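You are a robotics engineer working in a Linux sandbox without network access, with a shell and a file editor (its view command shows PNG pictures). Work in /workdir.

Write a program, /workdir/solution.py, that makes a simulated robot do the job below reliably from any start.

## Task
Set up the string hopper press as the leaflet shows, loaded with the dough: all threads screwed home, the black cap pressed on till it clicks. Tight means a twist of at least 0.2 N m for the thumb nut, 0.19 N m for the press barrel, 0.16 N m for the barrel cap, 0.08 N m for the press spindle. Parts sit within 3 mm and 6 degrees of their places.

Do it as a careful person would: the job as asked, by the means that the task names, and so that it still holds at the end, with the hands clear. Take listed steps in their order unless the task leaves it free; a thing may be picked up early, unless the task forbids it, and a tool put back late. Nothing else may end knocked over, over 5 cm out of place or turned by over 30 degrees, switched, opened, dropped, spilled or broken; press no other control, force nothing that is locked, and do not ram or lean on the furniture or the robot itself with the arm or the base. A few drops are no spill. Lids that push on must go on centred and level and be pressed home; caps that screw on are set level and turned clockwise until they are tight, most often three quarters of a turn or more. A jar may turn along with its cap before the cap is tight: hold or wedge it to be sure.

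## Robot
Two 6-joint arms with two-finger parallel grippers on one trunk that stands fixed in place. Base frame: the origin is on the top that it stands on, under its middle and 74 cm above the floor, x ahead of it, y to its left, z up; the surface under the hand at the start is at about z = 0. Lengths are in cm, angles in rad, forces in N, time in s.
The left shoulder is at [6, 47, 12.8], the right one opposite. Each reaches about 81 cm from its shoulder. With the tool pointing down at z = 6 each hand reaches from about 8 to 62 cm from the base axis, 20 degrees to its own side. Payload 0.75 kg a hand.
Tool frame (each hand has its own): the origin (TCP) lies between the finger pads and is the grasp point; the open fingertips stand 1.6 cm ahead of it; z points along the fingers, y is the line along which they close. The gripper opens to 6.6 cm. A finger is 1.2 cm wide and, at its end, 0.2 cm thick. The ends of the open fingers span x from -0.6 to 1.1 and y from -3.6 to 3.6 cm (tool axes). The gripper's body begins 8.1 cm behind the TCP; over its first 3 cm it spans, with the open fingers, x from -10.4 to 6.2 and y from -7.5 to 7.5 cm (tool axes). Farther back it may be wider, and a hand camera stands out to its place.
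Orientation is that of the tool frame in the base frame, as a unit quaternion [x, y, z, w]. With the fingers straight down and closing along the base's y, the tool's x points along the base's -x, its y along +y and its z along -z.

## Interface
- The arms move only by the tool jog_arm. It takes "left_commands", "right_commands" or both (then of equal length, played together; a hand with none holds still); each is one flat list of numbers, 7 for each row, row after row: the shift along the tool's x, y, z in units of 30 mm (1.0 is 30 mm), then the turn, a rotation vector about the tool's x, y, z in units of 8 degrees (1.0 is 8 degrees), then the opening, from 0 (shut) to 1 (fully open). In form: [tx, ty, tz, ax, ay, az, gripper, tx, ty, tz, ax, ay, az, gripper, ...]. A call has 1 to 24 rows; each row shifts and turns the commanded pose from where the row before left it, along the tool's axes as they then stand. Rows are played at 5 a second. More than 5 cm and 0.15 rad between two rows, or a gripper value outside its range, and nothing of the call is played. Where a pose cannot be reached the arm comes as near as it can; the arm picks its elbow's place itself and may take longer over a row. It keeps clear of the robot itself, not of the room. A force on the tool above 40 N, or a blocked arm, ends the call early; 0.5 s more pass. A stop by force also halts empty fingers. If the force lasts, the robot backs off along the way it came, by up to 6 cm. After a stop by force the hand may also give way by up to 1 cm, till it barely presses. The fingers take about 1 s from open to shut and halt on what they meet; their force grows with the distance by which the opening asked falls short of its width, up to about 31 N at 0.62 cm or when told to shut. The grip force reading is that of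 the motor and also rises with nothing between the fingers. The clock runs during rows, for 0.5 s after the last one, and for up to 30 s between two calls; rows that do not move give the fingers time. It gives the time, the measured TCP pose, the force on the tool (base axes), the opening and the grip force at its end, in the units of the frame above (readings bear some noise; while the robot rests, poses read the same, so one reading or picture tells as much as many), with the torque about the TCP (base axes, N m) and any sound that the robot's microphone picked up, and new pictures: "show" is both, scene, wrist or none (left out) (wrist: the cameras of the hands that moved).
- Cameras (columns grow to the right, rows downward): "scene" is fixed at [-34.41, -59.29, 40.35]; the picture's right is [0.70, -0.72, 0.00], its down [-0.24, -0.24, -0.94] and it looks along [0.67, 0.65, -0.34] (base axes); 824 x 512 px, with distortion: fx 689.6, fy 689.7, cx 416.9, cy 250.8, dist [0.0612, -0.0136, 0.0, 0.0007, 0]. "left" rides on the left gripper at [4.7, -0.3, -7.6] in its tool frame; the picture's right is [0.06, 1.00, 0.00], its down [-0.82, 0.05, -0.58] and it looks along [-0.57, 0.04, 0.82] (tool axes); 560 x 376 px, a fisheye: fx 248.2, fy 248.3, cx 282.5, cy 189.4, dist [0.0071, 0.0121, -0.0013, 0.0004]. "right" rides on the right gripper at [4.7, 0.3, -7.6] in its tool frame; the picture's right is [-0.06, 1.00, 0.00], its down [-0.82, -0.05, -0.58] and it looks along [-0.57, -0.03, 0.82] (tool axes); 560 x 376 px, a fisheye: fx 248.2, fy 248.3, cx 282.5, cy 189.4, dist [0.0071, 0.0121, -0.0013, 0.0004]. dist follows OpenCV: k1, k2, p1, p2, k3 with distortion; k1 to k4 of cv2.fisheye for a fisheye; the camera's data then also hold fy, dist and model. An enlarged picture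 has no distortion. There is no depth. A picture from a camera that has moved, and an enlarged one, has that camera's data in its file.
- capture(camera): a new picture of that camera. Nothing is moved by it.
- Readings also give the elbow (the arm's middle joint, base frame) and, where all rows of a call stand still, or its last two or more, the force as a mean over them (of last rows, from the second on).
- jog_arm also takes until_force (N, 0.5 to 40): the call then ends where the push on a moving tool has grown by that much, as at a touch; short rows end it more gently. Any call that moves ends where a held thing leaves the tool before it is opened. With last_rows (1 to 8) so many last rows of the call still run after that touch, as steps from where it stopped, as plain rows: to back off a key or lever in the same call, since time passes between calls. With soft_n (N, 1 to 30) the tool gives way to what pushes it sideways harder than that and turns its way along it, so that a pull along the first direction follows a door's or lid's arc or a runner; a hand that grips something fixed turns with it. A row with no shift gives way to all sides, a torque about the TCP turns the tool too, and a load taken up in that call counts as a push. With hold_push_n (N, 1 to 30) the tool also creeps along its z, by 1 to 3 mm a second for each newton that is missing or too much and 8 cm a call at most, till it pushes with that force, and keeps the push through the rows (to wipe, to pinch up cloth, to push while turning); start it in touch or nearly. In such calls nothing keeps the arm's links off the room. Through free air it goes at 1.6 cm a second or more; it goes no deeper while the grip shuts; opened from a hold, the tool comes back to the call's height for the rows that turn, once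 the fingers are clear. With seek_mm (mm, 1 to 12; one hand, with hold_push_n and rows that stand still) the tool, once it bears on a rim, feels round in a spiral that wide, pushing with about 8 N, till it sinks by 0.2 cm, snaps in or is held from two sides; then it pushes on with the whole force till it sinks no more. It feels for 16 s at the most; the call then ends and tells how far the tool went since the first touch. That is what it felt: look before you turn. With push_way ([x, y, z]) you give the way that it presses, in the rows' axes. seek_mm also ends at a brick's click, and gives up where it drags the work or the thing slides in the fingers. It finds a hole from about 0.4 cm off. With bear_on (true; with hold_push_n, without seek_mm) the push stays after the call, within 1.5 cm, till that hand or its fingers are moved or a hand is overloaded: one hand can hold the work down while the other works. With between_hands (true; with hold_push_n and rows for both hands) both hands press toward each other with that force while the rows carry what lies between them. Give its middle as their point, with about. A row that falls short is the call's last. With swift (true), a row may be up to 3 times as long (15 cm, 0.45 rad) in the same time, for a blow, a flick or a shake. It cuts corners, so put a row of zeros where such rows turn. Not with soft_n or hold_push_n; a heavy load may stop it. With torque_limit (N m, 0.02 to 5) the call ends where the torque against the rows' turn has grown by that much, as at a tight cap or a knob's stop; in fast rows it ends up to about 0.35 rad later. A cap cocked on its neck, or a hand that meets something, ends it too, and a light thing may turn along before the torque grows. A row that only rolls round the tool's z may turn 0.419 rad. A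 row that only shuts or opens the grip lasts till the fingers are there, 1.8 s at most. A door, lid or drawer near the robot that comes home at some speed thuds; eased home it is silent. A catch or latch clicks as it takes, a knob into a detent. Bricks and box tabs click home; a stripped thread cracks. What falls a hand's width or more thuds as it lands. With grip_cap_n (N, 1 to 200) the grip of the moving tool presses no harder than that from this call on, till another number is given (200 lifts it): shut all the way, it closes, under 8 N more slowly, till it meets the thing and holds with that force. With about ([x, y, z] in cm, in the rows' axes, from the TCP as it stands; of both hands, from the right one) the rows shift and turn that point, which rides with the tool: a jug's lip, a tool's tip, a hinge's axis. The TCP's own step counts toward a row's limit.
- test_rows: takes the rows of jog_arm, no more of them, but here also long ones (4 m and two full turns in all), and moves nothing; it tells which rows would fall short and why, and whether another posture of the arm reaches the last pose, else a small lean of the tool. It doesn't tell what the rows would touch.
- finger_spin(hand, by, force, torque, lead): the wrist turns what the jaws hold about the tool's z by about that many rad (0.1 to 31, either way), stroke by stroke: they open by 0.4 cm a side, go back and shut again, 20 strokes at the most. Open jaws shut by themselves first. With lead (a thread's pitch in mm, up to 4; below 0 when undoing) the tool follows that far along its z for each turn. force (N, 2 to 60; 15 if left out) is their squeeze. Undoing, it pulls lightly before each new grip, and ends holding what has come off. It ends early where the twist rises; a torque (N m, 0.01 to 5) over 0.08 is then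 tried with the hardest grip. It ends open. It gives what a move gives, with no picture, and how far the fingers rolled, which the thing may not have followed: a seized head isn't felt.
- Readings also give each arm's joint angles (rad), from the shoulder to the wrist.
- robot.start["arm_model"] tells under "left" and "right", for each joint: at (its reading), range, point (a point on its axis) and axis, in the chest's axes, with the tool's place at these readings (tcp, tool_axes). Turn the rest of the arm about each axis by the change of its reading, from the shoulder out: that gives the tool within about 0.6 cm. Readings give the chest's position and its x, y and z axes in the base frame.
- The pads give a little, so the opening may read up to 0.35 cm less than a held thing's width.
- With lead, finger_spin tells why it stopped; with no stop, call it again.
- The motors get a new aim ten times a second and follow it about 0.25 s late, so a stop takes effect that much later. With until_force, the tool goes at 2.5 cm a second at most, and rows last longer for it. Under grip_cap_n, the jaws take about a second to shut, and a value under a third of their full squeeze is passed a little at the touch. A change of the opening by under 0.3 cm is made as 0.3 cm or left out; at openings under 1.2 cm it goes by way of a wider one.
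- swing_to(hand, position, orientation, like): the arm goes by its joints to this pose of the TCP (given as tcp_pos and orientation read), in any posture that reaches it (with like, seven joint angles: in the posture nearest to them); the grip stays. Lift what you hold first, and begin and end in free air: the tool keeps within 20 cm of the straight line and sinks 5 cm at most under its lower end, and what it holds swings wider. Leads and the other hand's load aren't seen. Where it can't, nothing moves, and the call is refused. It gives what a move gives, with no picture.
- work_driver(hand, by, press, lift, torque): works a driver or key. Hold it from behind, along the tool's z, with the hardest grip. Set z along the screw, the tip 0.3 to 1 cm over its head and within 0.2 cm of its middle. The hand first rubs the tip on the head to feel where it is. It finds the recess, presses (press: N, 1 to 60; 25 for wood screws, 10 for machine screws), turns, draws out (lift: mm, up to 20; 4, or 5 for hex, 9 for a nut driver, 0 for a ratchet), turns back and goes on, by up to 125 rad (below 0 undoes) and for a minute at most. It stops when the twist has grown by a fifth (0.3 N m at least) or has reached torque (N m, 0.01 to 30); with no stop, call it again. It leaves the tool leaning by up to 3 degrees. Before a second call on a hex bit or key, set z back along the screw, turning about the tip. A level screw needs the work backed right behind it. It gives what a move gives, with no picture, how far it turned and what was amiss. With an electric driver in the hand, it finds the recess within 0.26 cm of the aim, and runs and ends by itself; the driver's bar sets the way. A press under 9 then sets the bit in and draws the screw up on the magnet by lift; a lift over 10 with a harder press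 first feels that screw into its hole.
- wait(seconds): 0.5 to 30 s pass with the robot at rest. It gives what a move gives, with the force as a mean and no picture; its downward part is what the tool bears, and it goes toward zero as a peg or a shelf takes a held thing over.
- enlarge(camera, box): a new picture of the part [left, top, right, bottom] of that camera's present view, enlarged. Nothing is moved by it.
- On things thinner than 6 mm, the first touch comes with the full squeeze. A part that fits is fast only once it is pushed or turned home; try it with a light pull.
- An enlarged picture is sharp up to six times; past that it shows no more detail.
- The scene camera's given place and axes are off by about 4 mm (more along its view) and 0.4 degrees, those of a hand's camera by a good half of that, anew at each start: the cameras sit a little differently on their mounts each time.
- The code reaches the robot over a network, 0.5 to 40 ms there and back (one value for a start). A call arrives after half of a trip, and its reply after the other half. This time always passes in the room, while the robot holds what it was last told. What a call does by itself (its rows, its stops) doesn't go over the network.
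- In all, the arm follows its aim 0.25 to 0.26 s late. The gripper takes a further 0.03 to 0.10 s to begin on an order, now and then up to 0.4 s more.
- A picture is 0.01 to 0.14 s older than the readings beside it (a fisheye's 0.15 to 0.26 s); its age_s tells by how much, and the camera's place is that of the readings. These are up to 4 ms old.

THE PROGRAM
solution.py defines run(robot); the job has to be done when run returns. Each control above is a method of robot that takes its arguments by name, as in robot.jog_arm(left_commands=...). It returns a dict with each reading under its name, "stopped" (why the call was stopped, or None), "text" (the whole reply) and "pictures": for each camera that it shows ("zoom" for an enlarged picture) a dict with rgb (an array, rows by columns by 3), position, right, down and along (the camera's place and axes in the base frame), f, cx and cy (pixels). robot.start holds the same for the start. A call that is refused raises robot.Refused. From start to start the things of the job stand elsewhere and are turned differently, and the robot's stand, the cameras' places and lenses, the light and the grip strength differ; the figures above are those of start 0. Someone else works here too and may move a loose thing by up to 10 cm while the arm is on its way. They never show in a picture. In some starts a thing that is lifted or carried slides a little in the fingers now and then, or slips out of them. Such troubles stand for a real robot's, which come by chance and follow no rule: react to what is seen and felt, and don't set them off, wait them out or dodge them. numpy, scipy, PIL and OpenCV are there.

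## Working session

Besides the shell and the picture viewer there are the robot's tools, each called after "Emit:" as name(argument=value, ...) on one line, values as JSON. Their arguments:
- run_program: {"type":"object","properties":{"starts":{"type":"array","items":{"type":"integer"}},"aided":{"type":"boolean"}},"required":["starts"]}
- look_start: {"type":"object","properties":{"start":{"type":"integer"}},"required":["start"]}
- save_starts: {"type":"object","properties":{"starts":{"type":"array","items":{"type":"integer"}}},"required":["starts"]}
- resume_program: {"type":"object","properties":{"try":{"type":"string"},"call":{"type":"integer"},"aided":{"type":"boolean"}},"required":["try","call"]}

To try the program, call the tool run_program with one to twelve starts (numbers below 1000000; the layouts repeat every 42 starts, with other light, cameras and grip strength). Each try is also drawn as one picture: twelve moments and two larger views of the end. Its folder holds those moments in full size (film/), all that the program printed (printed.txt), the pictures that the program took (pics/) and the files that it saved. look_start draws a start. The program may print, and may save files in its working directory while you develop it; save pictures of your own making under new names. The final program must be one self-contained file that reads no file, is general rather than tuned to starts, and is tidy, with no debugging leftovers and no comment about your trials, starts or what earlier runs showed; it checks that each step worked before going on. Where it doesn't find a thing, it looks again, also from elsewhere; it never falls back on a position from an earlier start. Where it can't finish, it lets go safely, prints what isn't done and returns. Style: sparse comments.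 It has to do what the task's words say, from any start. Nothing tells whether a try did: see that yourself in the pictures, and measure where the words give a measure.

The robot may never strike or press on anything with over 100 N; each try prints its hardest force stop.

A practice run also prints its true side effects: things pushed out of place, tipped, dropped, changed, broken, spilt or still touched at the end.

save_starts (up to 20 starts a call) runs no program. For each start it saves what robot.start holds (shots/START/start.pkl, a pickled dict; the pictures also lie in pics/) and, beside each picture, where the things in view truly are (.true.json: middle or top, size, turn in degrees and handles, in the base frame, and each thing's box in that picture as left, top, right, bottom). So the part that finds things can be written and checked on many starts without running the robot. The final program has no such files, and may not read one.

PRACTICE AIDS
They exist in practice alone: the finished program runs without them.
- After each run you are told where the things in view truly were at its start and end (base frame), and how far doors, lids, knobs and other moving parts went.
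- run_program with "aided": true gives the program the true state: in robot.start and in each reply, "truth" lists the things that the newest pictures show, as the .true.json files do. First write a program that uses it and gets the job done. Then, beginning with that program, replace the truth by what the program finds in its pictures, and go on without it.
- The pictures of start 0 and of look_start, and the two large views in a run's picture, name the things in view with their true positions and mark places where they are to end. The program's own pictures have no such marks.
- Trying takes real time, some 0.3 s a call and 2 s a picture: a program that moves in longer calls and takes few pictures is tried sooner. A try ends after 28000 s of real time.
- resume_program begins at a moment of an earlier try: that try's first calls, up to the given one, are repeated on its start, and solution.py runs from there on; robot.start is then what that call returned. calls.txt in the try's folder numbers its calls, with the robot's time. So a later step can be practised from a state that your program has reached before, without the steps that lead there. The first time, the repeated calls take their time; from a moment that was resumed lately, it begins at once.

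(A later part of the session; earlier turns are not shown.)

```bash
cd /workdir && cat src/i_base.py src/c_parts.py
```

```text
# ---------------------------------------------------------------- bringing the base within reach

DRAG_SPREAD = 12.0
RIM = np.concatenate(np.linspace(square(1), np.roll(square(1), -1, 0), 10, endpoint=False)) * (10.5, 9.4)


def planar(pose):
    return np.array([[*pose[:2, 3], np.arctan2(pose[1, 0], pose[0, 0])]])


def spots(states, points):
    """Where points of the base lie for each state (x, y, yaw)."""
    c, s = np.cos(states[..., 2:]), np.sin(states[..., 2:])
    x, y = np.transpose(points)[:2]
    return np.stack([states[..., :1] + c * x - s * y, states[..., 1:2] + s * x + c * y], -1)


def dragged(states, posts, steps):
    """How the base slides and turns when a post is moved by a step; also the line of the pull."""
    lever = spots(states, [post[:2, 3] for post in POSTS])[np.arange(len(states)), posts] - states[:, :2]
    lever = lever[:, ::-1] * (-1, 1)
    swerve = (lever * steps).sum(1, keepdims=True) / (DRAG_SPREAD ** 2 + (lever ** 2).sum(1, keepdims=True))
    return states + np.c_[steps - swerve * lever, swerve], steps - swerve * lever


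def awkwardness(room, states):
    """How hard it is for the arms to work at the press."""
    points = spots(states, [M[:2, 3] for M in [AXIS] + POSTS])
    left, right = (norm(points - arm.shoulder[:2], axis=-1) for arm in room.arms)
    over = lambda reach, most: np.maximum(reach - most, 0)
    return (2 * over(np.minimum(left[:, 0], right[:, 0]), 47.0) + 0.25 * over(right[:, 0], 48)
            + 0.25 * over(left[:, 1:], 54).sum(1) + over(np.minimum(left, right), 54).sum(1))


def floor_plan(room, things):
    """A function that gives the distance from points on the table to the nearest obstacle."""
    cells = np.ones((400, 400), np.uint8)
    cell = lambda points: np.round((np.asarray(points)[..., :2] + (20, 50)) * 4).astype(np.int32)
    outlines = [circle(5.6), carry(room.anchor, [(54, -16, 0), (54, 29, 0), (70, 29, 0), (70, -16, 0)])]
    outlines += [carry(M, Shape(board).corners) for board, M in zip(BOARDS, room.boards)]
    outlines += [carry(thing.pose, surface_balls(thing.shape)[:, :3]) for thing in things]
    for points in outlines:
        cv2.fillConvexPoly(cells, cv2.convexHull(cell(points)), 0)
    distance = cv2.distanceTransform(cells, cv2.DIST_L2, 5) / 4
    return lambda points: distance[tuple(np.clip(cell(points), 0, 399).T[::-1])].T


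def plan_pulls(room, banned):
    """Pulls (post, step) that slide the base to a good place; the first is unlike the banned ones."""
    space = floor_plan(room, [thing for thing in room.things.values() if thing.seat is None and thing.pose is not None])
    states = planar(room.base)
    tight = min(space(spots(states, RIM)).min() - 0.25, 0.9)
    posts, ways = np.repeat([0, 1], 24), np.tile(circle(1.5), (2, 1))
    plans, spent = [[]], np.zeros(1)
    best = awkwardness(room, states)[0], []
    for _ in range(6):
        parent, action = np.divmod(np.arange(len(states) * 48), 48)
        now, cost, grown = states[parent], spent[parent] + 0.6, []
        for length in range(1, 9):
            now = dragged(now, posts[action], ways[action])[0]
            gap = space(spots(now, RIM)).min(1)
            cost = cost + 0.02 + 0.02 * length * np.maximum(2.0 - gap, 0) ** 2
            for post, step in banned if plans == [[]] else []:
                gap[(posts[action] == post) & (norm(ways[action] * length - step, axis=1) < 2.5)] = -1
            now, cost, parent, action = (a[gap > tight] for a in (now, cost, parent, action))
            grown.append((now, cost, parent, action, np.full(len(now), length)))
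        now, cost, parent, action, length = (np.concatenate(column) for column in zip(*grown))
        if not len(now):
            break
        total = cost + awkwardness(room, now)
        order = np.argsort(total)
        order = order[np.sort(np.unique(np.round(now[order] / (1.5, 1.5, 0.15)), axis=0, return_index=True)[1])][:120]
        plans = [plans[parent[k]] + [(posts[action[k]], ways[action[k]] * length[k])] for k in order]
        states, spent = now[order], cost[order]
        if total[order[0]] < best[0]:
            best = total[order[0]], plans[0]
    return best[1]


def hold_on_post(room, post, step):
    """An arm and its pose for a pull, with the fingers closing along the line of the pull; also that line."""
    line = unit(np.r_[dragged(planar(room.base), [post], step[None])[1][0], 0])
    step, solids, options = np.r_[step, 0], room.solids(), []
    grip = POSTS[post] @ shift(z=4.6)
    for arm in room.arms:
        for sign in (-1, 1):
            for lean in range(-45, 46, 15):
                axes = turn(line * lean * DEG) @ np.array([cross(sign * line, -Z), sign * line, -Z]).T
                pose = frame(axes, carry(room.base @ grip, (0, 0, 0))) @ shift(-PAD_MIDDLE, 0, -0.6)
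                q, reached = arm.solve([pose, moved(pose, 6 * Z), moved(pose, 1.2 * step), moved(pose, step + 6 * Z)])
                if reached.all() and np.ptp(q, axis=0).max() < 1.5:
                    space = min(room.clearance(arm, q[:2], hand_balls(3.6), solids).min() + 0.5,
                                room.clearance(arm, q[2:], hand_balls(3.6), room.solids(["base"])).min())
                    if space > 0.7:
                        options.append((strain(q).max() + abs(lean) / 30 + norm((q[1] - arm.q) * LEVERS) / 60, arm, pose))
    return (*min(options, key=lambda option: option[0])[1:], line) if options else None


def pull_post(room, eyes, post, step, arm, pose, line):
    relative, step = inverse(room.base) @ pose, np.r_[step, 0]
    room.make_way(arm)
    arm.grip(WIDEST)
    room.travel(arm, arm.solve(moved(pose, 6 * Z))[0])
    arm.rest()
    eyes.station(arm)
    pose = room.base @ relative
    arm.opening = 3.6 / WIDEST
    arm.line(moved(pose, 5.5 * Z))
    arm.line(pose, 1.0)
    arm.settle(pose, (0, 0, 1), 0.15, 0.4, 0.04, 5)
    arm.grip(0, 200, 2)
    eyes.base_lost = True
    start = arm.tool()[:3, 3]
    for _ in range(3):
        left = step - (arm.tool()[:3, 3] - start) * (1, 1, 0)
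        if left @ unit(step) < 0.4 or arm.gap < 1.0:
            break
        arm.line(moved(pose, step + 1.5 * line + (left if _ else 0)), 0.8)
        note("pull", arm, moved(pose, step))
    arm.rest(2)
    done, state = (arm.tool()[:3, 3] - start)[None, :2], planar(room.base)
    arm.grip(3.6, rows=2)
    arm.line(moved(arm.tool(), 6 * Z), 1.2)
    for _ in range(8):
        state = dragged(state, [post], done / 8)[0]
    room.set_base(shift(*state[0, :2]) @ spin(state[0, 2]))
    arm.grip(WIDEST)
    room.travel(arm, vantage(room, arm, carry(room.base, (0, 0, 3)), (2.5, 0, 14)))
    arm.rest()
    eyes.station(arm, 1.5)


def bring_base(room, eyes):
    """Slides the base by its posts to where an arm can work straight over the top of the press."""
    for _ in range(8):
        room.make_way(None)
        banned, hold = [], None
        while not hold:
            pulls = plan_pulls(room, banned)
            if not pulls or len(banned) > 30:
                return
            hold = hold_on_post(room, *pulls[0])
            banned.append(pulls[0])
        pull_post(room, eyes, *pulls[0], *hold)


# ---------------------------------------------------------------- the kit (cm)

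PLATE, POST_TOP, STUD_TOP, POST_SPAN = 2.2, 7.0, 9.0, 7.2
AXIS = shift(0, 2.9, 0)
POSTS = [AXIS @ shift(side * POST_SPAN) for side in (-1, 1)]
NESTS = {name: shift(x, -5.7, PLATE) for name, x in (("star disc", -6.6), ("ribbon disc", 0), ("noodle disc", 6.6))}


def ring(r):
    return Lathe([(r, 0), (r + 0.335, 0), (r + 0.335, 0.275), (r + 0.29, 0.275), (r, 0.03)], faint=range(5))


POST = Lathe([(0, PLATE), (1.29, PLATE), (1.29, 2.5), (0.79, 2.78), (0.79, POST_TOP), (0.36, POST_TOP),
              (0.36, 8.9), (0.3, STUD_TOP), (0, STUD_TOP)], faint=(2, 5, 6))
FITTINGS = ([(ring(2.115), M) for M in NESTS.values()] + [(ring(3.718), AXIS @ shift(z=PLATE))]
            + [(POST, M) for M in POSTS])
BASE = Shape(*FITTINGS, colour="brass")
PLATE_SOLID = Shape(Block((-10.5, -9.4, 0), (10.5, 9.4, PLATE)))


def circle(r, at=(0, 0), count=24):
    a = np.arange(count) * 2 * np.pi / count
    return np.c_[np.cos(a), np.sin(a)] * r + at


def figure(corners, z):
    return Wire(np.c_[corners, np.full(len(corners), z)][np.r_[:len(corners), 0]])


def square(half):
    return half * np.array([(1, 1), (-1, 1), (-1, -1), (1, -1)])


CUP = Lathe([(0, 0), (1.92, 0), (2.0, 0.08), (2.0, 1.08), (1.79, 1.08), (1.79, 0.28), (0, 0.28)], faint=[1])
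STAR = circle(1, count=12) * np.tile([[1.17], [0.504]], (6, 1))
SLOT = square(1) * (1.105, 0.135) + (0, 0.4)
SHAPES = {
    "star disc": Shape(CUP, figure(STAR, 0.3), colour="brass"),
    "ribbon disc": Shape(CUP, figure(SLOT, 0.3), figure(-SLOT, 0.3), colour="brass"),
    "noodle disc": Shape(CUP, *[figure(circle(0.36, at), 0.3) for at in circle(0.88, count=3)], colour="brass"),
    "steel disc": Shape(CUP),
    "saucer": Shape(Lathe([(0, 0), (3.31, 0), (4.37, 1.13), (4.6, 2.0), (4.49, 2.0), (4.27, 1.17), (3.25, 0.1), (0, 0.1)],
                          faint=(2, 5))),
    "bridge": Shape(Block((-8.8, -2.79, 0), (8.8, 2.79, 0.48)),
                    Lathe([(1.74, 0.48), (2.51, 0.48), (2.51, 1.41), (2.2, 1.41), (2.08, 1.29), (2.08, 0.91), (1.74, 0.91)],
                          faint=(0, 4, 5)),
                    *[figure(circle(0.47, (x, 0)), 0.48) for x in (-POST_SPAN, POST_SPAN)], colour="brass"),
    "nut": Shape(Lathe([(0.55, 0), (0.79, 0), (0.79, 0.6), (1.4, 0.6), (1.4, 1.8), (0.416, 1.8), (0.416, 0.13)]),
                 colour="brass"),
    "dough": Shape(Lathe([(0, 0), (1.35, 0), (1.62, 0.15), (1.7, 0.5), (1.7, 4.3), (1.62, 4.65), (1.35, 4.8), (0, 4.8)],
                         faint=range(8)), colour="white"),
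    "barrel": Shape(Lathe([(2.59, 0), (2.85, 0), (2.85, 1.41), (2.4, 1.41), (2.4, 8.54), (2.2, 8.54), (2.09, 8.4),
                           (2.09, 1.0), (2.59, 1.0)]), colour="brass"),
    "piston": Shape(Lathe([(0, 0), (1.83, 0), (2.01, 0.19), (2.01, 1.23), (0.7, 1.23), (0.7, 2.83), (0, 2.83)],
                          faint=(1, 2)), colour="brass"),
    "cap": Shape(Lathe([(2.5, 0), (2.85, 0), (2.85, 1.72), (1.3, 1.72), (1.3, 3.32), (0.93, 3.32), (0.735, 3.12),
                        (0.735, 1.1), (2.5, 1.1)]), colour="brass"),
    "spindle": Shape(Lathe([(0, 0), (0.47, 0), (0.675, 0.2), (0.675, 4.37), (1.38, 4.37), (1.38, 5.77), (0, 5.77)]),
                     Block((-0.48, -0.48, 5.77), (0.48, 0.48, 7.33)),
                     Lathe([(0, 7.33), (0.295, 7.33), (0.295, 8.13), (0.17, 8.28), (0, 8.28)]), colour="brass"),
    "wheel": Shape(Lathe(circle(0.48, (3.62, 0.5), 16)), Lathe([(0, 0), (1.305, 0), (1.305, 1.56), (0, 1.56)]),
                   Block((-3.2, -0.29, 0.26), (3.2, 0.29, 0.68)), Block((-0.29, -3.2, 0.26), (0.29, 3.2, 0.68)),
                   figure(square(0.543), 1.56), colour="red"),
    "black cap": Shape(Lathe([(0.36, 0), (1.0, 0), (1.0, 1.31), (0.7, 1.62), (0, 1.62), (0, 1.1), (0.36, 1.1)]),
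                       colour="black"),
}
FOLDS = {"star disc": 6, "ribbon disc": 2, "noodle disc": 3, "bridge": 2, "spindle": 4, "wheel": 4}
```

```bash
cd /workdir && cat src/g_sight.py
```

```text
# ---------------------------------------------------------------- looking at things

def around(point, radius):
    return point + radius * np.r_[np.eye(3), -np.eye(3)]


def tilt(pose):
    return angle_between(pose[:3, 2], Z)


def righted(pose, about=(0, 0, 0)):
    """The same pose with its axis straight up."""
    R = swing(pose[:3, 2], Z) @ pose[:3, :3]
    return frame(R, carry(pose, about) - R @ about)


def unspun(pose, like):
    """The turn about its own axis that makes a pose most like another."""
    R = pose[:3, :3].T @ like[:3, :3]
    return spin(np.arctan2(R[1, 0] - R[0, 1], R[0, 0] + R[1, 1]))


def spins(kind, pose):
    """The pose in all turns about its axis that look different."""
    period = 2 * np.pi / FOLDS.get(kind, 1)
    return [pose @ spin(wrap(a, period)) for a in (np.arange(0, period, 0.2) if kind in FOLDS and kind != "bridge" else [0])]


HUES = {**dict.fromkeys(SHAPES, "brass"), **dict.fromkeys(("steel disc", "saucer", "dough", "black cap"), "plain"), "wheel": "red"}


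def hues(view, pixels):
    """Which of some pixels have each of the kit's hues."""
    r, g, b = (channel[pixels[:, 1], pixels[:, 0]] for channel in view.light(0.8))
    return {"brass": (g - b > 0.5) & (r - g < 0.6), "red": r - g > 0.6, "plain": (r - g < 0.25) & (g - b < 0.25), "glare": g > 5.4}


def silhouette(view, shape, pose, others=None):
    """Pixels spread over the image of a shape."""
    corners, eye = view.project(carry(pose, shape.corners)), view.pose[:3, 3]
    grid = np.stack(np.meshgrid(*np.linspace(corners.min(0), corners.max(0), 28).T), -1).reshape(-1, 2)
    grid = grid[view.shows(grid)].round().astype(int)
    rays = view.rays_out(grid)
    depth = shape.first_hit(carry(inverse(pose), eye), rays @ pose[:3, :3])
    return grid[depth < (others.first_hit(eye, rays) if others else np.inf)]


def tinted(fit, views, kind, others=None):
    """Lowers the score of a fit whose surface has not the hue of the part."""
    votes = [np.ones(10)]
    for view in views:
        seen = hues(view, silhouette(view, SHAPES[kind], fit.pose, others))
        votes.append((1.0 * seen[HUES[kind]] - seen["plain" if HUES[kind] == "brass" else "brass"])[~seen["glare"]])
    return Fit(fit.pose, fit.score * np.clip(0.35 + 1.6 * np.concatenate(votes).mean(), 0, 1), fit.count, stray=fit.stray)


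class Eyes:
    def __init__(self, room):
        self.room, self.sightings, self.base_lost = room, Sightings(room.arms), False

    def cover(self, skip=()):
        """Whatever may hide something else from view."""
        pieces = self.room.loose(skip)
        for arm in self.room.arms:
            if arm.load and arm.load not in skip:
                pieces += arm.load.shape.placed(arm.tool() @ arm.load.in_hand).pieces
        return Shape(*pieces) if pieces else None

    def close_up(self, arm, shape, pose, margin=1.2):
        return arm.picture(around(carry(pose, shape.middle), max(4.0, 0.9 * shape.radius + margin)))

    def station(self, arm, place=0.5, skip=()):
        """Finds the base, with all that sits on it, in a new wide picture."""
        room, view = self.room, arm.picture()
        seated, shape = room.assembly(skip)
        level = righted(room.base)
        level[2, 3] = 0
        fit = match([view], shape, [level], (place, place, 0.3), (0.01, 0.01, 0.02 + 0.03 * place), self.cover(["base"] + seated))
        note("station", arm, fit, room.base)
        self.base_lost = fit.score < 0.27 or fit.count < 40
        if self.base_lost:
            raise Trouble("the base is not where it was")
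        room.set_base(fit.pose)

    def loose_thing(self, arm, thing):
        """Measures a thing from where the hand is."""
        view, others = self.close_up(arm, thing.shape, thing.pose), self.cover([thing])
        fit = match([view], thing.shape, [thing.pose], 0.6, (0.05, 0.05, 0.1), others)
        fit = polish([view], thing.shape, fit, thing.pose, 0.5, (0.1, 0.1, 1.0), others)
        if tilt(fit.pose) < 4 * DEG:
            level = righted(fit.pose, thing.shape.middle)
            fit = refine([view], thing.shape, level, belief(level, 0.6, (0.005, 0.005, 0.1)), 3.0, others)
        fit = tinted(fit, [view], thing.kind, others)
        note(thing.name, arm, fit, thing.pose, view, thing.shape)
        if fit.score < thing.proof():
            raise Trouble(f"the {thing.name} is not where it was")
        thing.pose = fit.pose

    def closely(self, view, shape, point, others, twist=0.006):
        """Fits a shape given in the base's axes near one of its points; the fit's pose is that of the base."""
        pivot = frame(p=point)
        shape, guess = shape.placed(inverse(pivot)), self.room.base @ pivot
        fit = match([view], shape, [guess], (0.15, 0.15, 0.08), (0.003, 0.003, twist), others)
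        if fit.score < 0.3:
            fit = max(fit, match([view], shape, [guess], (0.4, 0.4, 0.1), (0.003, 0.003, twist), others), key=Fit.merit)
        note("mate", view.arm, fit, guess, view, shape, others)
        fit.pose = fit.pose @ inverse(pivot)
        return fit

    def mate(self, arm, thing, mouth, radius):
        """Measures closely what a part is to go onto; returns where the base would be by that."""
        view = arm.picture(around(carry(self.room.base, mouth), radius))
        fit = self.closely(view, thing.shape.placed(thing.seat) if thing else BASE, mouth, self.cover([thing or "base"]),
                           0.1 if thing and thing.kind == "spindle" else 0.006)
        if fit.score < 0.25:
            self.base_lost = True
            raise Trouble("the place for the part is not seen")
        return fit.pose

    def seat_of(self, arm, thing):
        """Fits a part that sits on the base, against all else in the same close-up; the pose is in the base's axes."""
        room = self.room
        self.station(arm, skip=[thing])
        view, (seated, rest) = self.close_up(arm, thing.shape, thing.pose, 1.8), room.assembly([thing])
        fit = self.closely(view, rest, carry(thing.seat, thing.shape.middle), self.cover(["base"] + seated))
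        if fit.score > 0.3 and fit.count > 60:
            room.set_base(fit.pose)
        others = self.cover([thing])
        fit = match([view], thing.shape, spins(thing.kind, thing.pose), 0.2, (0.04, 0.04, 0.12), others)
        fit = tinted(polish([view], thing.shape, fit, thing.pose, 0.2, (0.06, 0.06, 1.0), others), [view], thing.kind, others)
        note("seat " + thing.name, arm, fit, thing.pose, view, thing.shape, others)
        fit.pose = inverse(room.base) @ fit.pose
        return fit

    def in_fingers(self, arm):
        """Fits the load as it was held, or as it may have slid or swung since; the pose is in the tool's axes."""
        thing, tool = arm.load, arm.tool()
        shape, pivot = thing.shape, frame(p=carry(inverse(thing.in_hand), (0.3, 0, 1.0)))
        if thing.kind == "dough":
            way = unit(thing.in_hand[1, :3] * (1, 1, 0))
            shape = Shape(Squashed(shape.pieces[0][0], way, min(arm.gap / 3.3, 1)), colour="white")
        shape, guess = shape.placed(inverse(pivot)), tool @ thing.in_hand @ pivot
        view, others = self.close_up(arm, shape, guess), self.cover([thing]) if thing.kind == "saucer" else None
        swung = [turned(guess, tool[:3, 1] * a * DEG, (0, 0, 0)) for a in (0, 8, -8, 17, -17, 28, -28, 40, -40, 55, -55)]
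        fits = [match([view], shape, [guess], (0.15, 0.06, 0.12), (0.02, 0.04, 0.08), others, tool[:3, :3]),
                match([view], shape, swung, (0.4, 0.12, 0.4), (0.05, 0.12, 0.12), others, tool[:3, :3])]
        for fit in fits:
            note("held " + thing.name, arm, fit, guess, view, shape)
            fit.pose = inverse(tool) @ fit.pose @ inverse(pivot)
        return fits[fits[1].score > fits[0].score + 0.06]

    def held_thing(self, arm):
        """Measures how the load sits between the fingers."""
        thing, fit = arm.load, self.in_fingers(arm)
        if fit.score < min(thing.proof() - 0.05, 0.25):
            thing.searches += 1
            raise Trouble(f"the {thing.name} is not seen in the hand")
        thing.in_hand = fit.pose

    def check_hold(self, arm):
        thing, fit = arm.load, self.in_fingers(arm)
        slip = difference(fit.pose, thing.in_hand)
        if fit.score > 0.27 and thing.slides < 3 and (norm(slip[:2]) > 0.25 or abs(slip[2]) > 0.45 or norm(slip[3:5]) > 5 * DEG):
            thing.slides += 1
            raise Trouble(f"the {thing.name} has slid in the fingers")

    def outlook(self, arm, pose, points):
        """A free pose near this one from which the camera sees most of these points."""
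        room = self.room
        lens = arm.masked(arm.lens, arm.q, arm.gap)
        held = arm.load.shape.placed(inverse(arm.mount) @ arm.load.in_hand) if arm.load else None
        flat = unit(cross(pose[:3, 1], Z))
        flat, across = flat * np.sign(flat @ pose[:3, 0]), cross(Z, flat)
        shifts = np.array([up * Z - back * flat + side * across for up in (0, 2, 4) for back in (0, 2, 3.5, 5, 6.5)
                           for side in (0, -3, 3, -6, 6)])
        poses = np.array([moved(pose, by) for by in shifts])
        q, reached = arm.solve(poses)
        worth = []
        for M in poses:
            local = carry(inverse(M @ arm.mount), points)
            seen = lens.shows(lens.pixels(local), 8)
            worth.append((seen & (held.first_hit(np.zeros(3), local) > 1) if held else seen).mean())
        order = [k for k in np.argsort(0.04 * norm(shifts, axis=1) + 0.03 * strain(q) - worth) if reached[k]]
        balls, solids = room.body(arm), room.solids()
        for k in order:
            if room.clearance(arm, q[k], balls, solids)[0] > 0.7:
                return q[k]
        raise Trouble("no free place to look from")
```

```bash
cd /workdir && cat src/g_spot.py
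```

```text
# ---------------------------------------------------------------- finding things

Patch = namedtuple("Patch", "wide pixels place colours whole")
WORK_AREA = Block((-3, -54, -9), (62, 65, 9))


def find_boards(views):
    """Where the two pale boards lie, to which the rest of the furniture belongs."""
    grid = np.mgrid[0:68:0.4, -60:68:0.4, 0.8:1].transpose(1, 2, 3, 0)[:, :, 0]
    slopes = np.zeros(grid.shape[:2] + (2,))
    for view in views:
        light, seen = view.sample(view.light(1.0)[1], grid)
        light[~seen | (norm(grid - view.pose[:3, 3], axis=2) > 2.5 * view.pose[2, 3])] = np.nan
        slopes += np.nan_to_num(np.clip(np.dstack(np.gradient(light)), -0.25, 0.25))
    slopes = cv2.GaussianBlur(slopes, (0, 0), 1.0)
    shifts, best = np.mgrid[-35:25, -45:35].reshape(2, -1).T, (-np.inf, None)
    rims = [np.linspace(square(1), np.roll(square(1), -1, 0), 21, axis=1) * (b.high - b.low)[:2] / 2
            + (b.high + b.low)[:2] / 2 for b in BOARDS]
    points, inward = np.concatenate(rims).reshape(-1, 2), np.tile(np.repeat([(0, -1), (1, 0), (0, 1), (-1, 0)], 21, 0), (2, 1))
    for yaw in np.arange(-8, 8.1, 1) * DEG:
        R = about_z(yaw)[:2, :2]
        cells = np.round((points @ R.T - grid[0, 0, :2]) / 0.4).astype(int) + shifts[:, None]
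        cells = np.clip(cells, 0, np.array(grid.shape[:2]) - 1)
        score = (slopes[cells[..., 0], cells[..., 1]] * (inward @ R.T)).sum((1, 2)) * (1 - abs(yaw))
        if score.max() > best[0]:
            best = score.max(), shift(*shifts[score.argmax()] * 0.4) @ spin(yaw)
    anchor, boards = best[1], Shape(*BOARDS, colour="white")
    return refine(views, boards, anchor, belief(anchor, (1, 1, 0.01), (1e-4, 1e-4, 0.03)), 6.0, finest=1.5).pose


def fit_boards(room, views):
    """Measures each board by itself, in the views of the arm on its side."""
    for k, (arm, board) in enumerate(zip(room.arms, BOARDS)):
        middle = frame(p=(board.low + board.high) / 2)
        shape, guess = Shape((board, inverse(middle)), colour="white"), room.boards[k] @ middle
        prior = belief(guess, (1.5, 1.5, 0.05), (0.002, 0.002, 0.05))
        fit = max((refine([view for view in views if view.arm is arm], shape, guess, prior, slack, finest=1.5)
                   for slack in (7.0, 14.0, 24.0)), key=Fit.merit)
        note("board", arm, fit, guess)
        if fit.score > 0.45 and fit.count > 200:
            room.boards[k] = fit.pose @ inverse(middle)


def floor_height(room, points):
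    """The height of the wood under some points, and which wood it is: table, board or base."""
    flat = np.reshape(points, (-1, 3)) * (1, 1, 0) + 0.45 * Z
    wood = 1 * (Shape(*zip(BOARDS, room.boards)).distance(flat) < 0)
    wood[PLATE_SOLID.distance(carry(inverse(room.base), flat)) < 0] = 2
    return np.array([0, 0.9, PLATE])[wood], wood


def strangeness(room, view, known):
    """How far each pixel's hue is from that of the woods round it; zero where nothing is sought."""
    r, g, b = view.light(0.8)
    hue, pixels = cv2.merge([r - g, g - b]), np.indices(r.shape)[::-1].reshape(2, -1).T
    ground, eye = view.ground(pixels, 0.9), view.pose[:3, 3]
    sought = (view.free.ravel() > 0) & (norm(ground - eye, axis=1) < 2.0 * eye[2]) & view.shows(pixels, 0)
    view.inner = cv2.erode(np.uint8(sought.reshape(r.shape)), np.ones((9, 9), np.uint8)) > 0
    sought &= WORK_AREA.distance(carry(inverse(room.anchor), ground)) < 0
    sought[sought] = known.first_hit(eye, ground[sought] - eye) > 1.1
    sought = cv2.erode(sought.reshape(r.shape).astype(np.uint8), np.ones((5, 5), np.uint8)) > 0
    wood, far = floor_height(room, ground)[1].reshape(r.shape), np.full(r.shape, 9.0)
    for k in range(3):
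        own = sought & (wood == k)
        if own.sum() > 300:
            woody = own & (hue[..., 0] > 0.06) & (hue[..., 0] < 0.65) & (hue[..., 1] < 0.8)
            usual = np.median(hue[woody if woody.any() else own], 0)
            for _ in range(3):
                weight = np.float32(own * np.exp(-(norm(hue - usual, axis=2) / 0.1) ** 2))[..., None]
                total = cv2.blur(cv2.blur(np.dstack([hue * weight, weight]), (41, 41)), (41, 41))
                usual = (total[..., :2] + 0.01 * usual) / (total[..., 2:] + 0.01)
            near = cv2.dilate(np.uint8(wood == k), np.ones((25, 25), np.uint8)) > 0
            far = np.where(near, np.minimum(far, norm(hue - usual, axis=2) / (0.3 + norm(usual, axis=2))), far)
    return np.where(sought & (far < 9), far, 0)


def patches(room, view, known):
    """Patches of a wide view that are neither wood nor anything known."""
    strange, found = strangeness(room, view, known), []
    brush = cv2.getStructuringElement(cv2.MORPH_ELLIPSE, (int(0.3 * view.f[0] / view.pose[2, 3]) * 2 + 1,) * 2)
    mask = cv2.morphologyEx(np.uint8(strange > 0.2), cv2.MORPH_OPEN, np.ones((2, 2), np.uint8))
    view.strange = cv2.morphologyEx(cv2.morphologyEx(mask, cv2.MORPH_CLOSE, brush), cv2.MORPH_OPEN, brush)
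    count, labels = cv2.connectedComponents(cv2.morphologyEx(view.strange, cv2.MORPH_CLOSE, brush))
    for k in range(1, count):
        own = labels == k
        pixels = np.argwhere(own)[:, ::-1]
        place = view.ground(pixels.mean(0), 2.0)
        area = len(pixels) * (norm(place - view.pose[:3, 3]) / view.f[0]) ** 2
        if area > 1.2 and (strange[own] > 0.27).mean() * area > 0.6:
            areas = {name: share.mean() * area for name, share in hues(view, pixels).items()}
            found.append(Patch(view, pixels, place, areas, view.inner[own].all()))
    return found


# each kind's least area in its own hue (square cm), its tilts at rest on level ground, its other likely tilts,
# those that it has only after a fall, and the step between the attitudes that are tried
Look = namedtuple("Look", "least resting leaning fallen step")
LOOKS = {
    **{name: Look(0.5, [0, 90, 180], [14, 28], [45, 65, 90, 135, 160, 180], 18) for name in NESTS},
    "steel disc": Look(2, [0, 90, 180], [12, 24, 36], [50, 70, 90, 135, 160], 15),
    "saucer": Look(8, [0], [8, 16], [26, 38, 52, 66, 80], 12),
    "bridge": Look(8, [0], [0], [12, 26, 40], 6),
    "nut": Look(0.3, [0, 90, 180], [15, 32, 50, 70, 110, 160], [], 18),
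    "dough": Look(2, [0, 90], [15, 45, 60, 75], [30], 15),
    "barrel": Look(8, [0, 93.6, 180], [12, 72, 84, 104], [26, 42, 58, 120], 12),
    "piston": Look(0.3, [0, 90, 129], [14, 28, 42], [65, 110, 155, 180], 15),
    "cap": Look(0.8, [0, 90, 134, 180], [12, 24], [42, 65, 110, 157], 15),
    "spindle": Look(0.8, [80.5], [60, 70, 92, 104], [0, 15, 30, 45, 120], 9),
    "wheel": Look(4, [0, 180], [14], [30, 50, 70, 150, 166], 15),
    "black cap": Look(0.5, [0, 90, 180], [18, 35, 55, 72, 110], [], 20),
}
BORE = Lathe([(0, 0), (2.4, 0), (2.4, 8.5), (0, 8.5)])
OUTLINES = {kind: surface_balls(shape, 0.5)[:, :3] for kind, shape in SHAPES.items()}


def attitudes(kind, tilts):
    step = LOOKS[kind].step
    turns = np.arange(0, 360 / FOLDS[kind], min(step, 15)) if kind in FOLDS and kind != "spindle" else [0]
    return [turn(heading(a) * t * DEG) @ about_z(b * DEG) for t in tilts for b in turns
            for a in np.linspace(0, 2 * np.pi, max(1, int(360 / step * np.sin(t * DEG))), endpoint=False)]


def stature(kind, R):
    """How high a part's middle is over what it lies on."""
    return -((OUTLINES[kind] - SHAPES[kind].middle) @ R[2]).min()


def oddness(room, kind, pose):
    """How unlikely it is that a part lies like this."""
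    slant = min(tilt(pose), np.pi - tilt(pose)) / DEG if kind == "dough" else tilt(pose) / DEG
    middle = carry(pose, SHAPES[kind].middle)
    ledge = np.ptp(floor_height(room, middle + 1.2 * (carry(pose, OUTLINES[kind]) - middle))[0]) > 0
    leaning = abs(np.subtract(LOOKS[kind].resting, slant)).min() > 3
    toppled = slant > 115 or slant > 60 and kind in ("piston", "cap", "steel disc", *NESTS)
    return leaning * (0.02 if ledge else 0.12) + toppled * (0.05 if room.handled(kind) else 0.15)


def worth(fit):
    return (fit.score - 0.1) * (min(fit.count, 400) / 200) ** 0.3


def at_scale(view, point, scale):
    """The view made smaller, to no less than `scale` pixels a cm at a point."""
    return view.reduced(max(1, int(view.f[0] / norm(point - view.pose[:3, 3]) / scale)))


def proposals(room, views, kind, place, reach, accept=lambda R: True, others=None):
    """Fits of a kind of part in all its likely attitudes; `place` gives its middle for each of them."""
    shape, look, found = SHAPES[kind], LOOKS[kind], []
    resting = [slant for slant in look.resting if slant not in look.fallen]
    for tilts, give in ((resting, 0.01), (look.leaning + room.handled(kind) * look.fallen, 0.15)):
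        guesses = [frame(R, place(R) - R @ shape.middle) for R in attitudes(kind, tilts) if accept(R)]
        for view in views if guesses else []:
            middle = carry(guesses[0], shape.middle)
            small = at_scale(view, middle, max(34 / shape.radius, 6))
            pixels = reach * small.f[0] / norm(middle - view.pose[:3, 3])
            for start, guess in search(small, shape, guesses, pixels, None, 2, 3, 4.0):
                found.append(refine([at_scale(v, middle, 20) for v in views], shape, start.pose,
                                    belief(guess, (3, 3, 0.4), (give, give, 0.15), np.eye(3)), 4.0, others, guess, 4.0))
    return found


def covered(patch, shape, pose):
    """The share of a shape's image that is not wood, and the pixels of the patch that this image covers."""
    wide, inside = patch.wide, silhouette(patch.wide, shape, pose)
    rays = wide.rays_out(patch.pixels[::len(patch.pixels) // 300 + 1]) @ pose[:3, :3]
    hit = np.isfinite(shape.first_hit(carry(inverse(pose), wide.pose[:3, 3]), rays))
    return wide.strange[inside[:, 1], inside[:, 0]].sum() / (len(inside) + 1), hit


def candidates(room, patch, view, kinds):
    """The few parts and poses that look most like one patch."""
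    floor, middle, found = floor_height(room, patch.place)[0][0], patch.pixels.mean(0), []
    spread = norm(patch.wide.ground(patch.pixels, 2.0) - patch.place, axis=1).max()
    for kind in kinds:
        shape, own = SHAPES[kind], []
        if patch.colours[HUES[kind]] >= LOOKS[kind].least:
            place = lambda R: patch.wide.ground(middle, floor + 0.1 + stature(kind, R))
            for fit in proposals(room, [view], kind, place, max(1.2, spread - 0.5 * shape.radius)):
                filled, claim = covered(patch, shape, fit.pose)
                own.append((worth(fit) + 0.5 * (filled + claim.mean()) - oddness(room, kind, fit.pose), kind, fit.pose))
        found += sorted(own, key=lambda c: -c[0])[:2]
    return sorted(found, key=lambda c: -c[0])[:6]


def identify(room, looks, kinds):
    """Weighs each candidate against all close-ups of its place; returns the kinds and poses that explain them best."""
    weighed = []
    for value, kind, pose in [c for look in looks for c in candidates(room, *look, sorted(set(kinds)))]:
        shape, values, claims, poses = SHAPES[kind], [], {}, []
        middle = carry(pose, shape.middle)
        for k, (patch, view) in enumerate(looks if value > 0.7 else []):
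            if norm(patch.place - middle) < 9 and view.shows(view.project(middle)) and covered(patch, shape, pose)[1].any():
                fit = refine([at_scale(view, middle, 20)], shape, pose, belief(pose, 0.25, 0.02), 7.0, spacing=4.0)
                filled, claims[k] = covered(patch, shape, fit.pose)
                values.append(worth(fit) + 0.5 * (filled + claims[k].mean()))
                poses.append(difference(fit.pose, pose))
        if values:
            value = (np.mean(values) + np.median(values)) / 2 - 0.08 / len(values) - oddness(room, kind, pose)
            weighed.append((value, kind, stepped(pose, np.mean(poses, 0)), claims))
    wanted, taken, found = list(kinds), {}, []
    for value, kind, pose, claims in sorted(weighed, key=lambda c: -c[0]):
        shared = np.mean([(claim & taken.get(k, False)).sum() / (claim.sum() + 1) for k, claim in claims.items()])
        if kind in wanted and value > 0.95 and shared < 0.4:
            wanted.remove(kind)
            taken.update({k: claim | taken.get(k, False) for k, claim in claims.items()})
            found.append((kind, pose, value))
    return found


class Finder:
    STATIONS = [(17, 22), (37, 33), (22, -19), (39, -27), (36, 3), (14, 33), (30, -38), (30, 46), (46, -10), (15, -5)]

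    def __init__(self, room, eyes):
        self.room, self.eyes, self.views = room, eyes, deque(maxlen=12)

    def rolled(self, arm, q, rolls):
        """Goes to the same place with the wrist rolled to each angle in turn, where there is room."""
        room = self.room
        for roll in rolls:
            joints = np.r_[q[:5], roll]
            if room.clearance(arm, joints, room.body(arm), room.solids())[0] > 1.2 and room.allowed(arm, joints, 1.0):
                room.travel(arm, joints)
                arm.rest()
                yield roll

    def over(self, point, height):
        """The nearer free arm that can look down on a point, and its joints."""
        for arm in sorted(self.room.arms, key=lambda arm: norm(arm.shoulder - point)):
            if not arm.load:
                self.room.make_way(arm)
                arm.grip(WIDEST)
                q = vantage(self.room, arm, point, (0, 0, height), (0, 15, 30, 45))
                if q is not None:
                    return arm, q
        return None, None

    def find_base(self, near, yaws):
        """Looks round over a place, and over others beside it, for the base with all that sits on it."""
        shape, steps, views, fits = self.room.assembly()[1], np.linspace(-12, 12, 6), [], []
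        guesses = [shift(near[0] + x, near[1] + y) @ spin(yaw) for x in steps for y in steps for yaw in yaws]
        for offset, enough in (((0, 0), 0.4), ((-7, 5), 0.35), ((6, -5), 0.3)):
            arm, q = self.over(np.r_[np.add(near[:2], offset), 0], max(24, shape.high[2] + 6))
            for _ in self.rolled(arm, q, np.array([2.1, 0, -2.1]) * np.sign(arm.q[5])) if arm else []:
                views.append(arm.picture())
                fits.append(match(views[-1:], shape, guesses, 1.4, 0.1, keep=10))
                note("base", arm, fits[-1], guesses[0])
                if fits[-1].score > 0.6 and fits[-1].count > 200:
                    break
            best = max(fits, key=Fit.merit, default=Fit(None))
            if best.score > enough:
                self.room.set_base(best.pose)
                self.eyes.base_lost = False
                return views
        raise Trouble("the base is nowhere to be seen")

    def scan(self, place, height, looks):
        """Looks round from over a place and takes a close-up of each patch that is not known."""
        room, first = self.room, len(looks)
        arm, q = self.over(np.r_[place[:2], 0], height)
        barrel = room.things["barrel"].pose
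        known = Shape(*room.fixed(), *[piece for piece in room.loose() if piece[0] is not PLATE_SOLID.pieces[0][0]],
                      *[(BORE, barrel)] * (barrel is not None))
        for _ in self.rolled(arm, q, np.array([2.1, 0, -2.1]) * np.sign(arm.q[5])) if arm else []:
            wide = arm.picture()
            self.views.append(wide)
            for patch in patches(room, wide, known):
                near = [k for k, (old, _) in enumerate(looks) if norm(old.place - patch.place) < 3]
                poor = [k for k in near if not looks[k][0].whole]
                fresh = not near or patch.whole and len(near) - len(poor) < 3 and all(k in poor for k in near if k >= first)
                if fresh and norm(patch.place - wide.pose[:3, 3]) < 1.55 * wide.pose[2, 3]:
                    rim = wide.ground(cv2.convexHull(np.int32(patch.pixels))[:, 0], 2.0)
                    looks.append((patch, arm.picture(rim, 14)))

    def name(self, looks, things):
        whole = [look for look in looks if look[0].whole
                 or not any(other.whole and norm(other.place - look[0].place) < 4 for other, _ in looks)]
        found = identify(self.room, whole, [thing.kind for thing in things])
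        note("found", self.room.arms[0], found, whole)
        for kind, pose, _ in found:
            next(thing for thing in things if thing.kind == kind and thing.pose is None).pose = pose
        return [look[0].place for look in whole
                if all(norm(carry(pose, SHAPES[kind].middle) - look[0].place) > SHAPES[kind].radius * 0.5 for kind, pose, _ in found)]

    def lost(self):
        return [thing for thing in self.room.things.values()
                if thing.pose is None and all(arm.load is not thing for arm in self.room.arms)]

    def survey(self):
        """Finds all loose parts anew; where one is missing, looks again from elsewhere."""
        for thing in self.room.things.values():
            if thing.seat is None:
                thing.lose()
        stations = carry(self.room.anchor, np.c_[self.STATIONS, np.zeros(len(self.STATIONS))])
        for places, height in ((stations[:4], 26), (stations[4:7], 22), (stations[7:], 24)):
            looks = []
            for place in places if self.lost() else []:
                self.scan(place, height, looks)
            if height == 26:
                fit_boards(self.room, self.views)
            odd, looks = self.name(looks, self.lost()), []
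            for k, place in enumerate(odd if self.lost() else []):
                if all(norm(place - other) > 12 for other in odd[:k]):
                    self.scan(place, 18, looks)
            self.name(looks, self.lost())
        self.room.make_way(None)

    def rummage(self, thing, centre):
        """Seeks a part by its edges alone, on and between the known things round a place; returns its likeliest poses."""
        room, kind, views, fits = self.room, thing.kind, [], []
        centre, near = np.r_[centre[:2], 2], norm(centre[:2] - room.base[:2, 3]) < 14
        arm, q = self.over(centre, max(15, room.assembly()[1].high[2] + 3) if near else 15)
        for _ in self.rolled(arm, q, np.array([2.1, 0, -2.1]) * np.sign(arm.q[5])) if arm else []:
            if near and not views:
                self.eyes.station(arm)
            view = arm.picture(around(centre, 13))
            width = int(0.17 * view.f[0] / norm(centre - view.pose[:3, 3]) + 0.5)
            for pixel in outline(view, Shape(*room.loose()), np.eye(4), 2.0)[1]:
                cv2.circle(view.free, pixel.round().astype(int), width, 0, -1)
            views.append(view)
        solids, known, eye = room.solids(), Shape(*room.loose()), centre + 300 * Z
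        rays = np.mgrid[-12:12.1, -12:12.1, :1].reshape(3, -1).T - eye[2] * Z
        tops = eye + rays * np.minimum(Shape(*zip(BOARDS, room.boards), *room.rests(), *known.pieces).first_hit(eye, rays), 1)[:, None]
        cells = np.unique(np.round((tops - centre) / (5, 5, 2.5)), axis=0, return_inverse=True)[1].ravel()
        for k in range(cells.max() + 1):
            top = tops[cells == k].mean(0)
            if norm((top - centre)[:2]) < 13:
                fits += [tinted(fit, views, kind, known) for fit in proposals(room, views, kind, lambda R: top + stature(kind, R) * Z, 3.0)]
        poses, found = [], []
        for fit in sorted(fits, key=worth, reverse=True)[:60]:
            fit = refine(views, thing.shape, fit.pose, belief(fit.pose, 0.5, 0.1), 3.0, known, spacing=4.0)
            points = carry(fit.pose, OUTLINES[kind])
            if -0.45 < min(solids.distance(points).min(), points[:, 2].min()) < 0.7:
                found.append(tinted(fit, views, kind, known))
        for fit in sorted(found, key=worth, reverse=True):
            if fit.score > 0.25 and all(norm(carry(fit.pose - pose, thing.shape.middle)) > 1.5 for pose in poses):
                note("rummage " + thing.name, arm, fit, fit.pose, views[0], thing.shape, known, views)
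                poses.append(fit.pose)
        return poses[:3]

    def leads(self, thing, last):
        """Tries one way after another to find a part; yields whenever it has a pose, telling whether that is a mere guess."""
        for offsets, height, centre in (([(-5, -3), (6, 4)], 20, last), ([(8, -9), (-6, 10)], 26, None), ([], 0, self.room.base[:3, 3])):
            looks = []
            for offset in offsets:
                self.scan(last[:2] + offset, height, looks)
            self.name(looks, [thing]) if offsets else self.survey()
            yield False
            for thing.pose in self.rummage(thing, centre) if centre is not None and thing.handled else []:
                yield True

    def study(self, thing, sure=False):
        """Measures from two sides how a part lies; tells whether it is there."""
        if thing.pose is None:
            return False
        room, shape, middle, axis = self.room, thing.shape, thing.middle(), thing.pose[:3, 2]
        arm, q = self.over(middle, 4 + 1.3 * shape.radius)
        rolls = [q[5], wrap(q[5] + np.pi) * 0.93] if arm else []
        views = [self.eyes.close_up(arm, shape, thing.pose, 1.5) for _ in self.rolled(arm, q, rolls)]
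        if views:
            small, others = [at_scale(view, middle, 20) for view in views], self.eyes.cover([thing])
            value = lambda fit: worth(fit) - oddness(room, thing.kind, fit.pose)
            fits = proposals(room, views, thing.kind, lambda R: middle, 1.2, lambda R: abs(R[:, 2] @ axis) > 0.6, others)
            fits = sorted(fits, key=value)[-2:] + [match(small, shape, [thing.pose], 0.5, 0.1, others)]
            fits = [polish(small, shape, fit, fit.pose, 0.5, (0.15, 0.15, 1.0), others) for fit in fits]
            fit = max((tinted(fit, small, thing.kind, others) for fit in fits), key=value)
            if tilt(fit.pose) < 4 * DEG:
                fit.pose = righted(fit.pose, shape.middle)
            note("study " + thing.name, arm, fit, thing.pose, small[0], shape, others, views)
            if fit.score < thing.proof(sure):
                thing.pose, thing.searches = None, thing.searches + (not sure)
                return False
            thing.pose = fit.pose
        room.make_way(None)
        return True

    def locate(self, thing):
        """Makes sure of how a part lies, searching for it where it has gone."""
        thing.last = thing.last if thing.pose is None else thing.middle()
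        if thing.misses < 2 and self.study(thing):
            return
        thing.pose, thing.misses = None, 0
        thing.leads = thing.leads or self.leads(thing, thing.last)
        if not any(self.study(thing, guessed) for guessed in thing.leads):
            thing.leads = None
            raise Trouble(f"the {thing.name} is nowhere to be seen")
```

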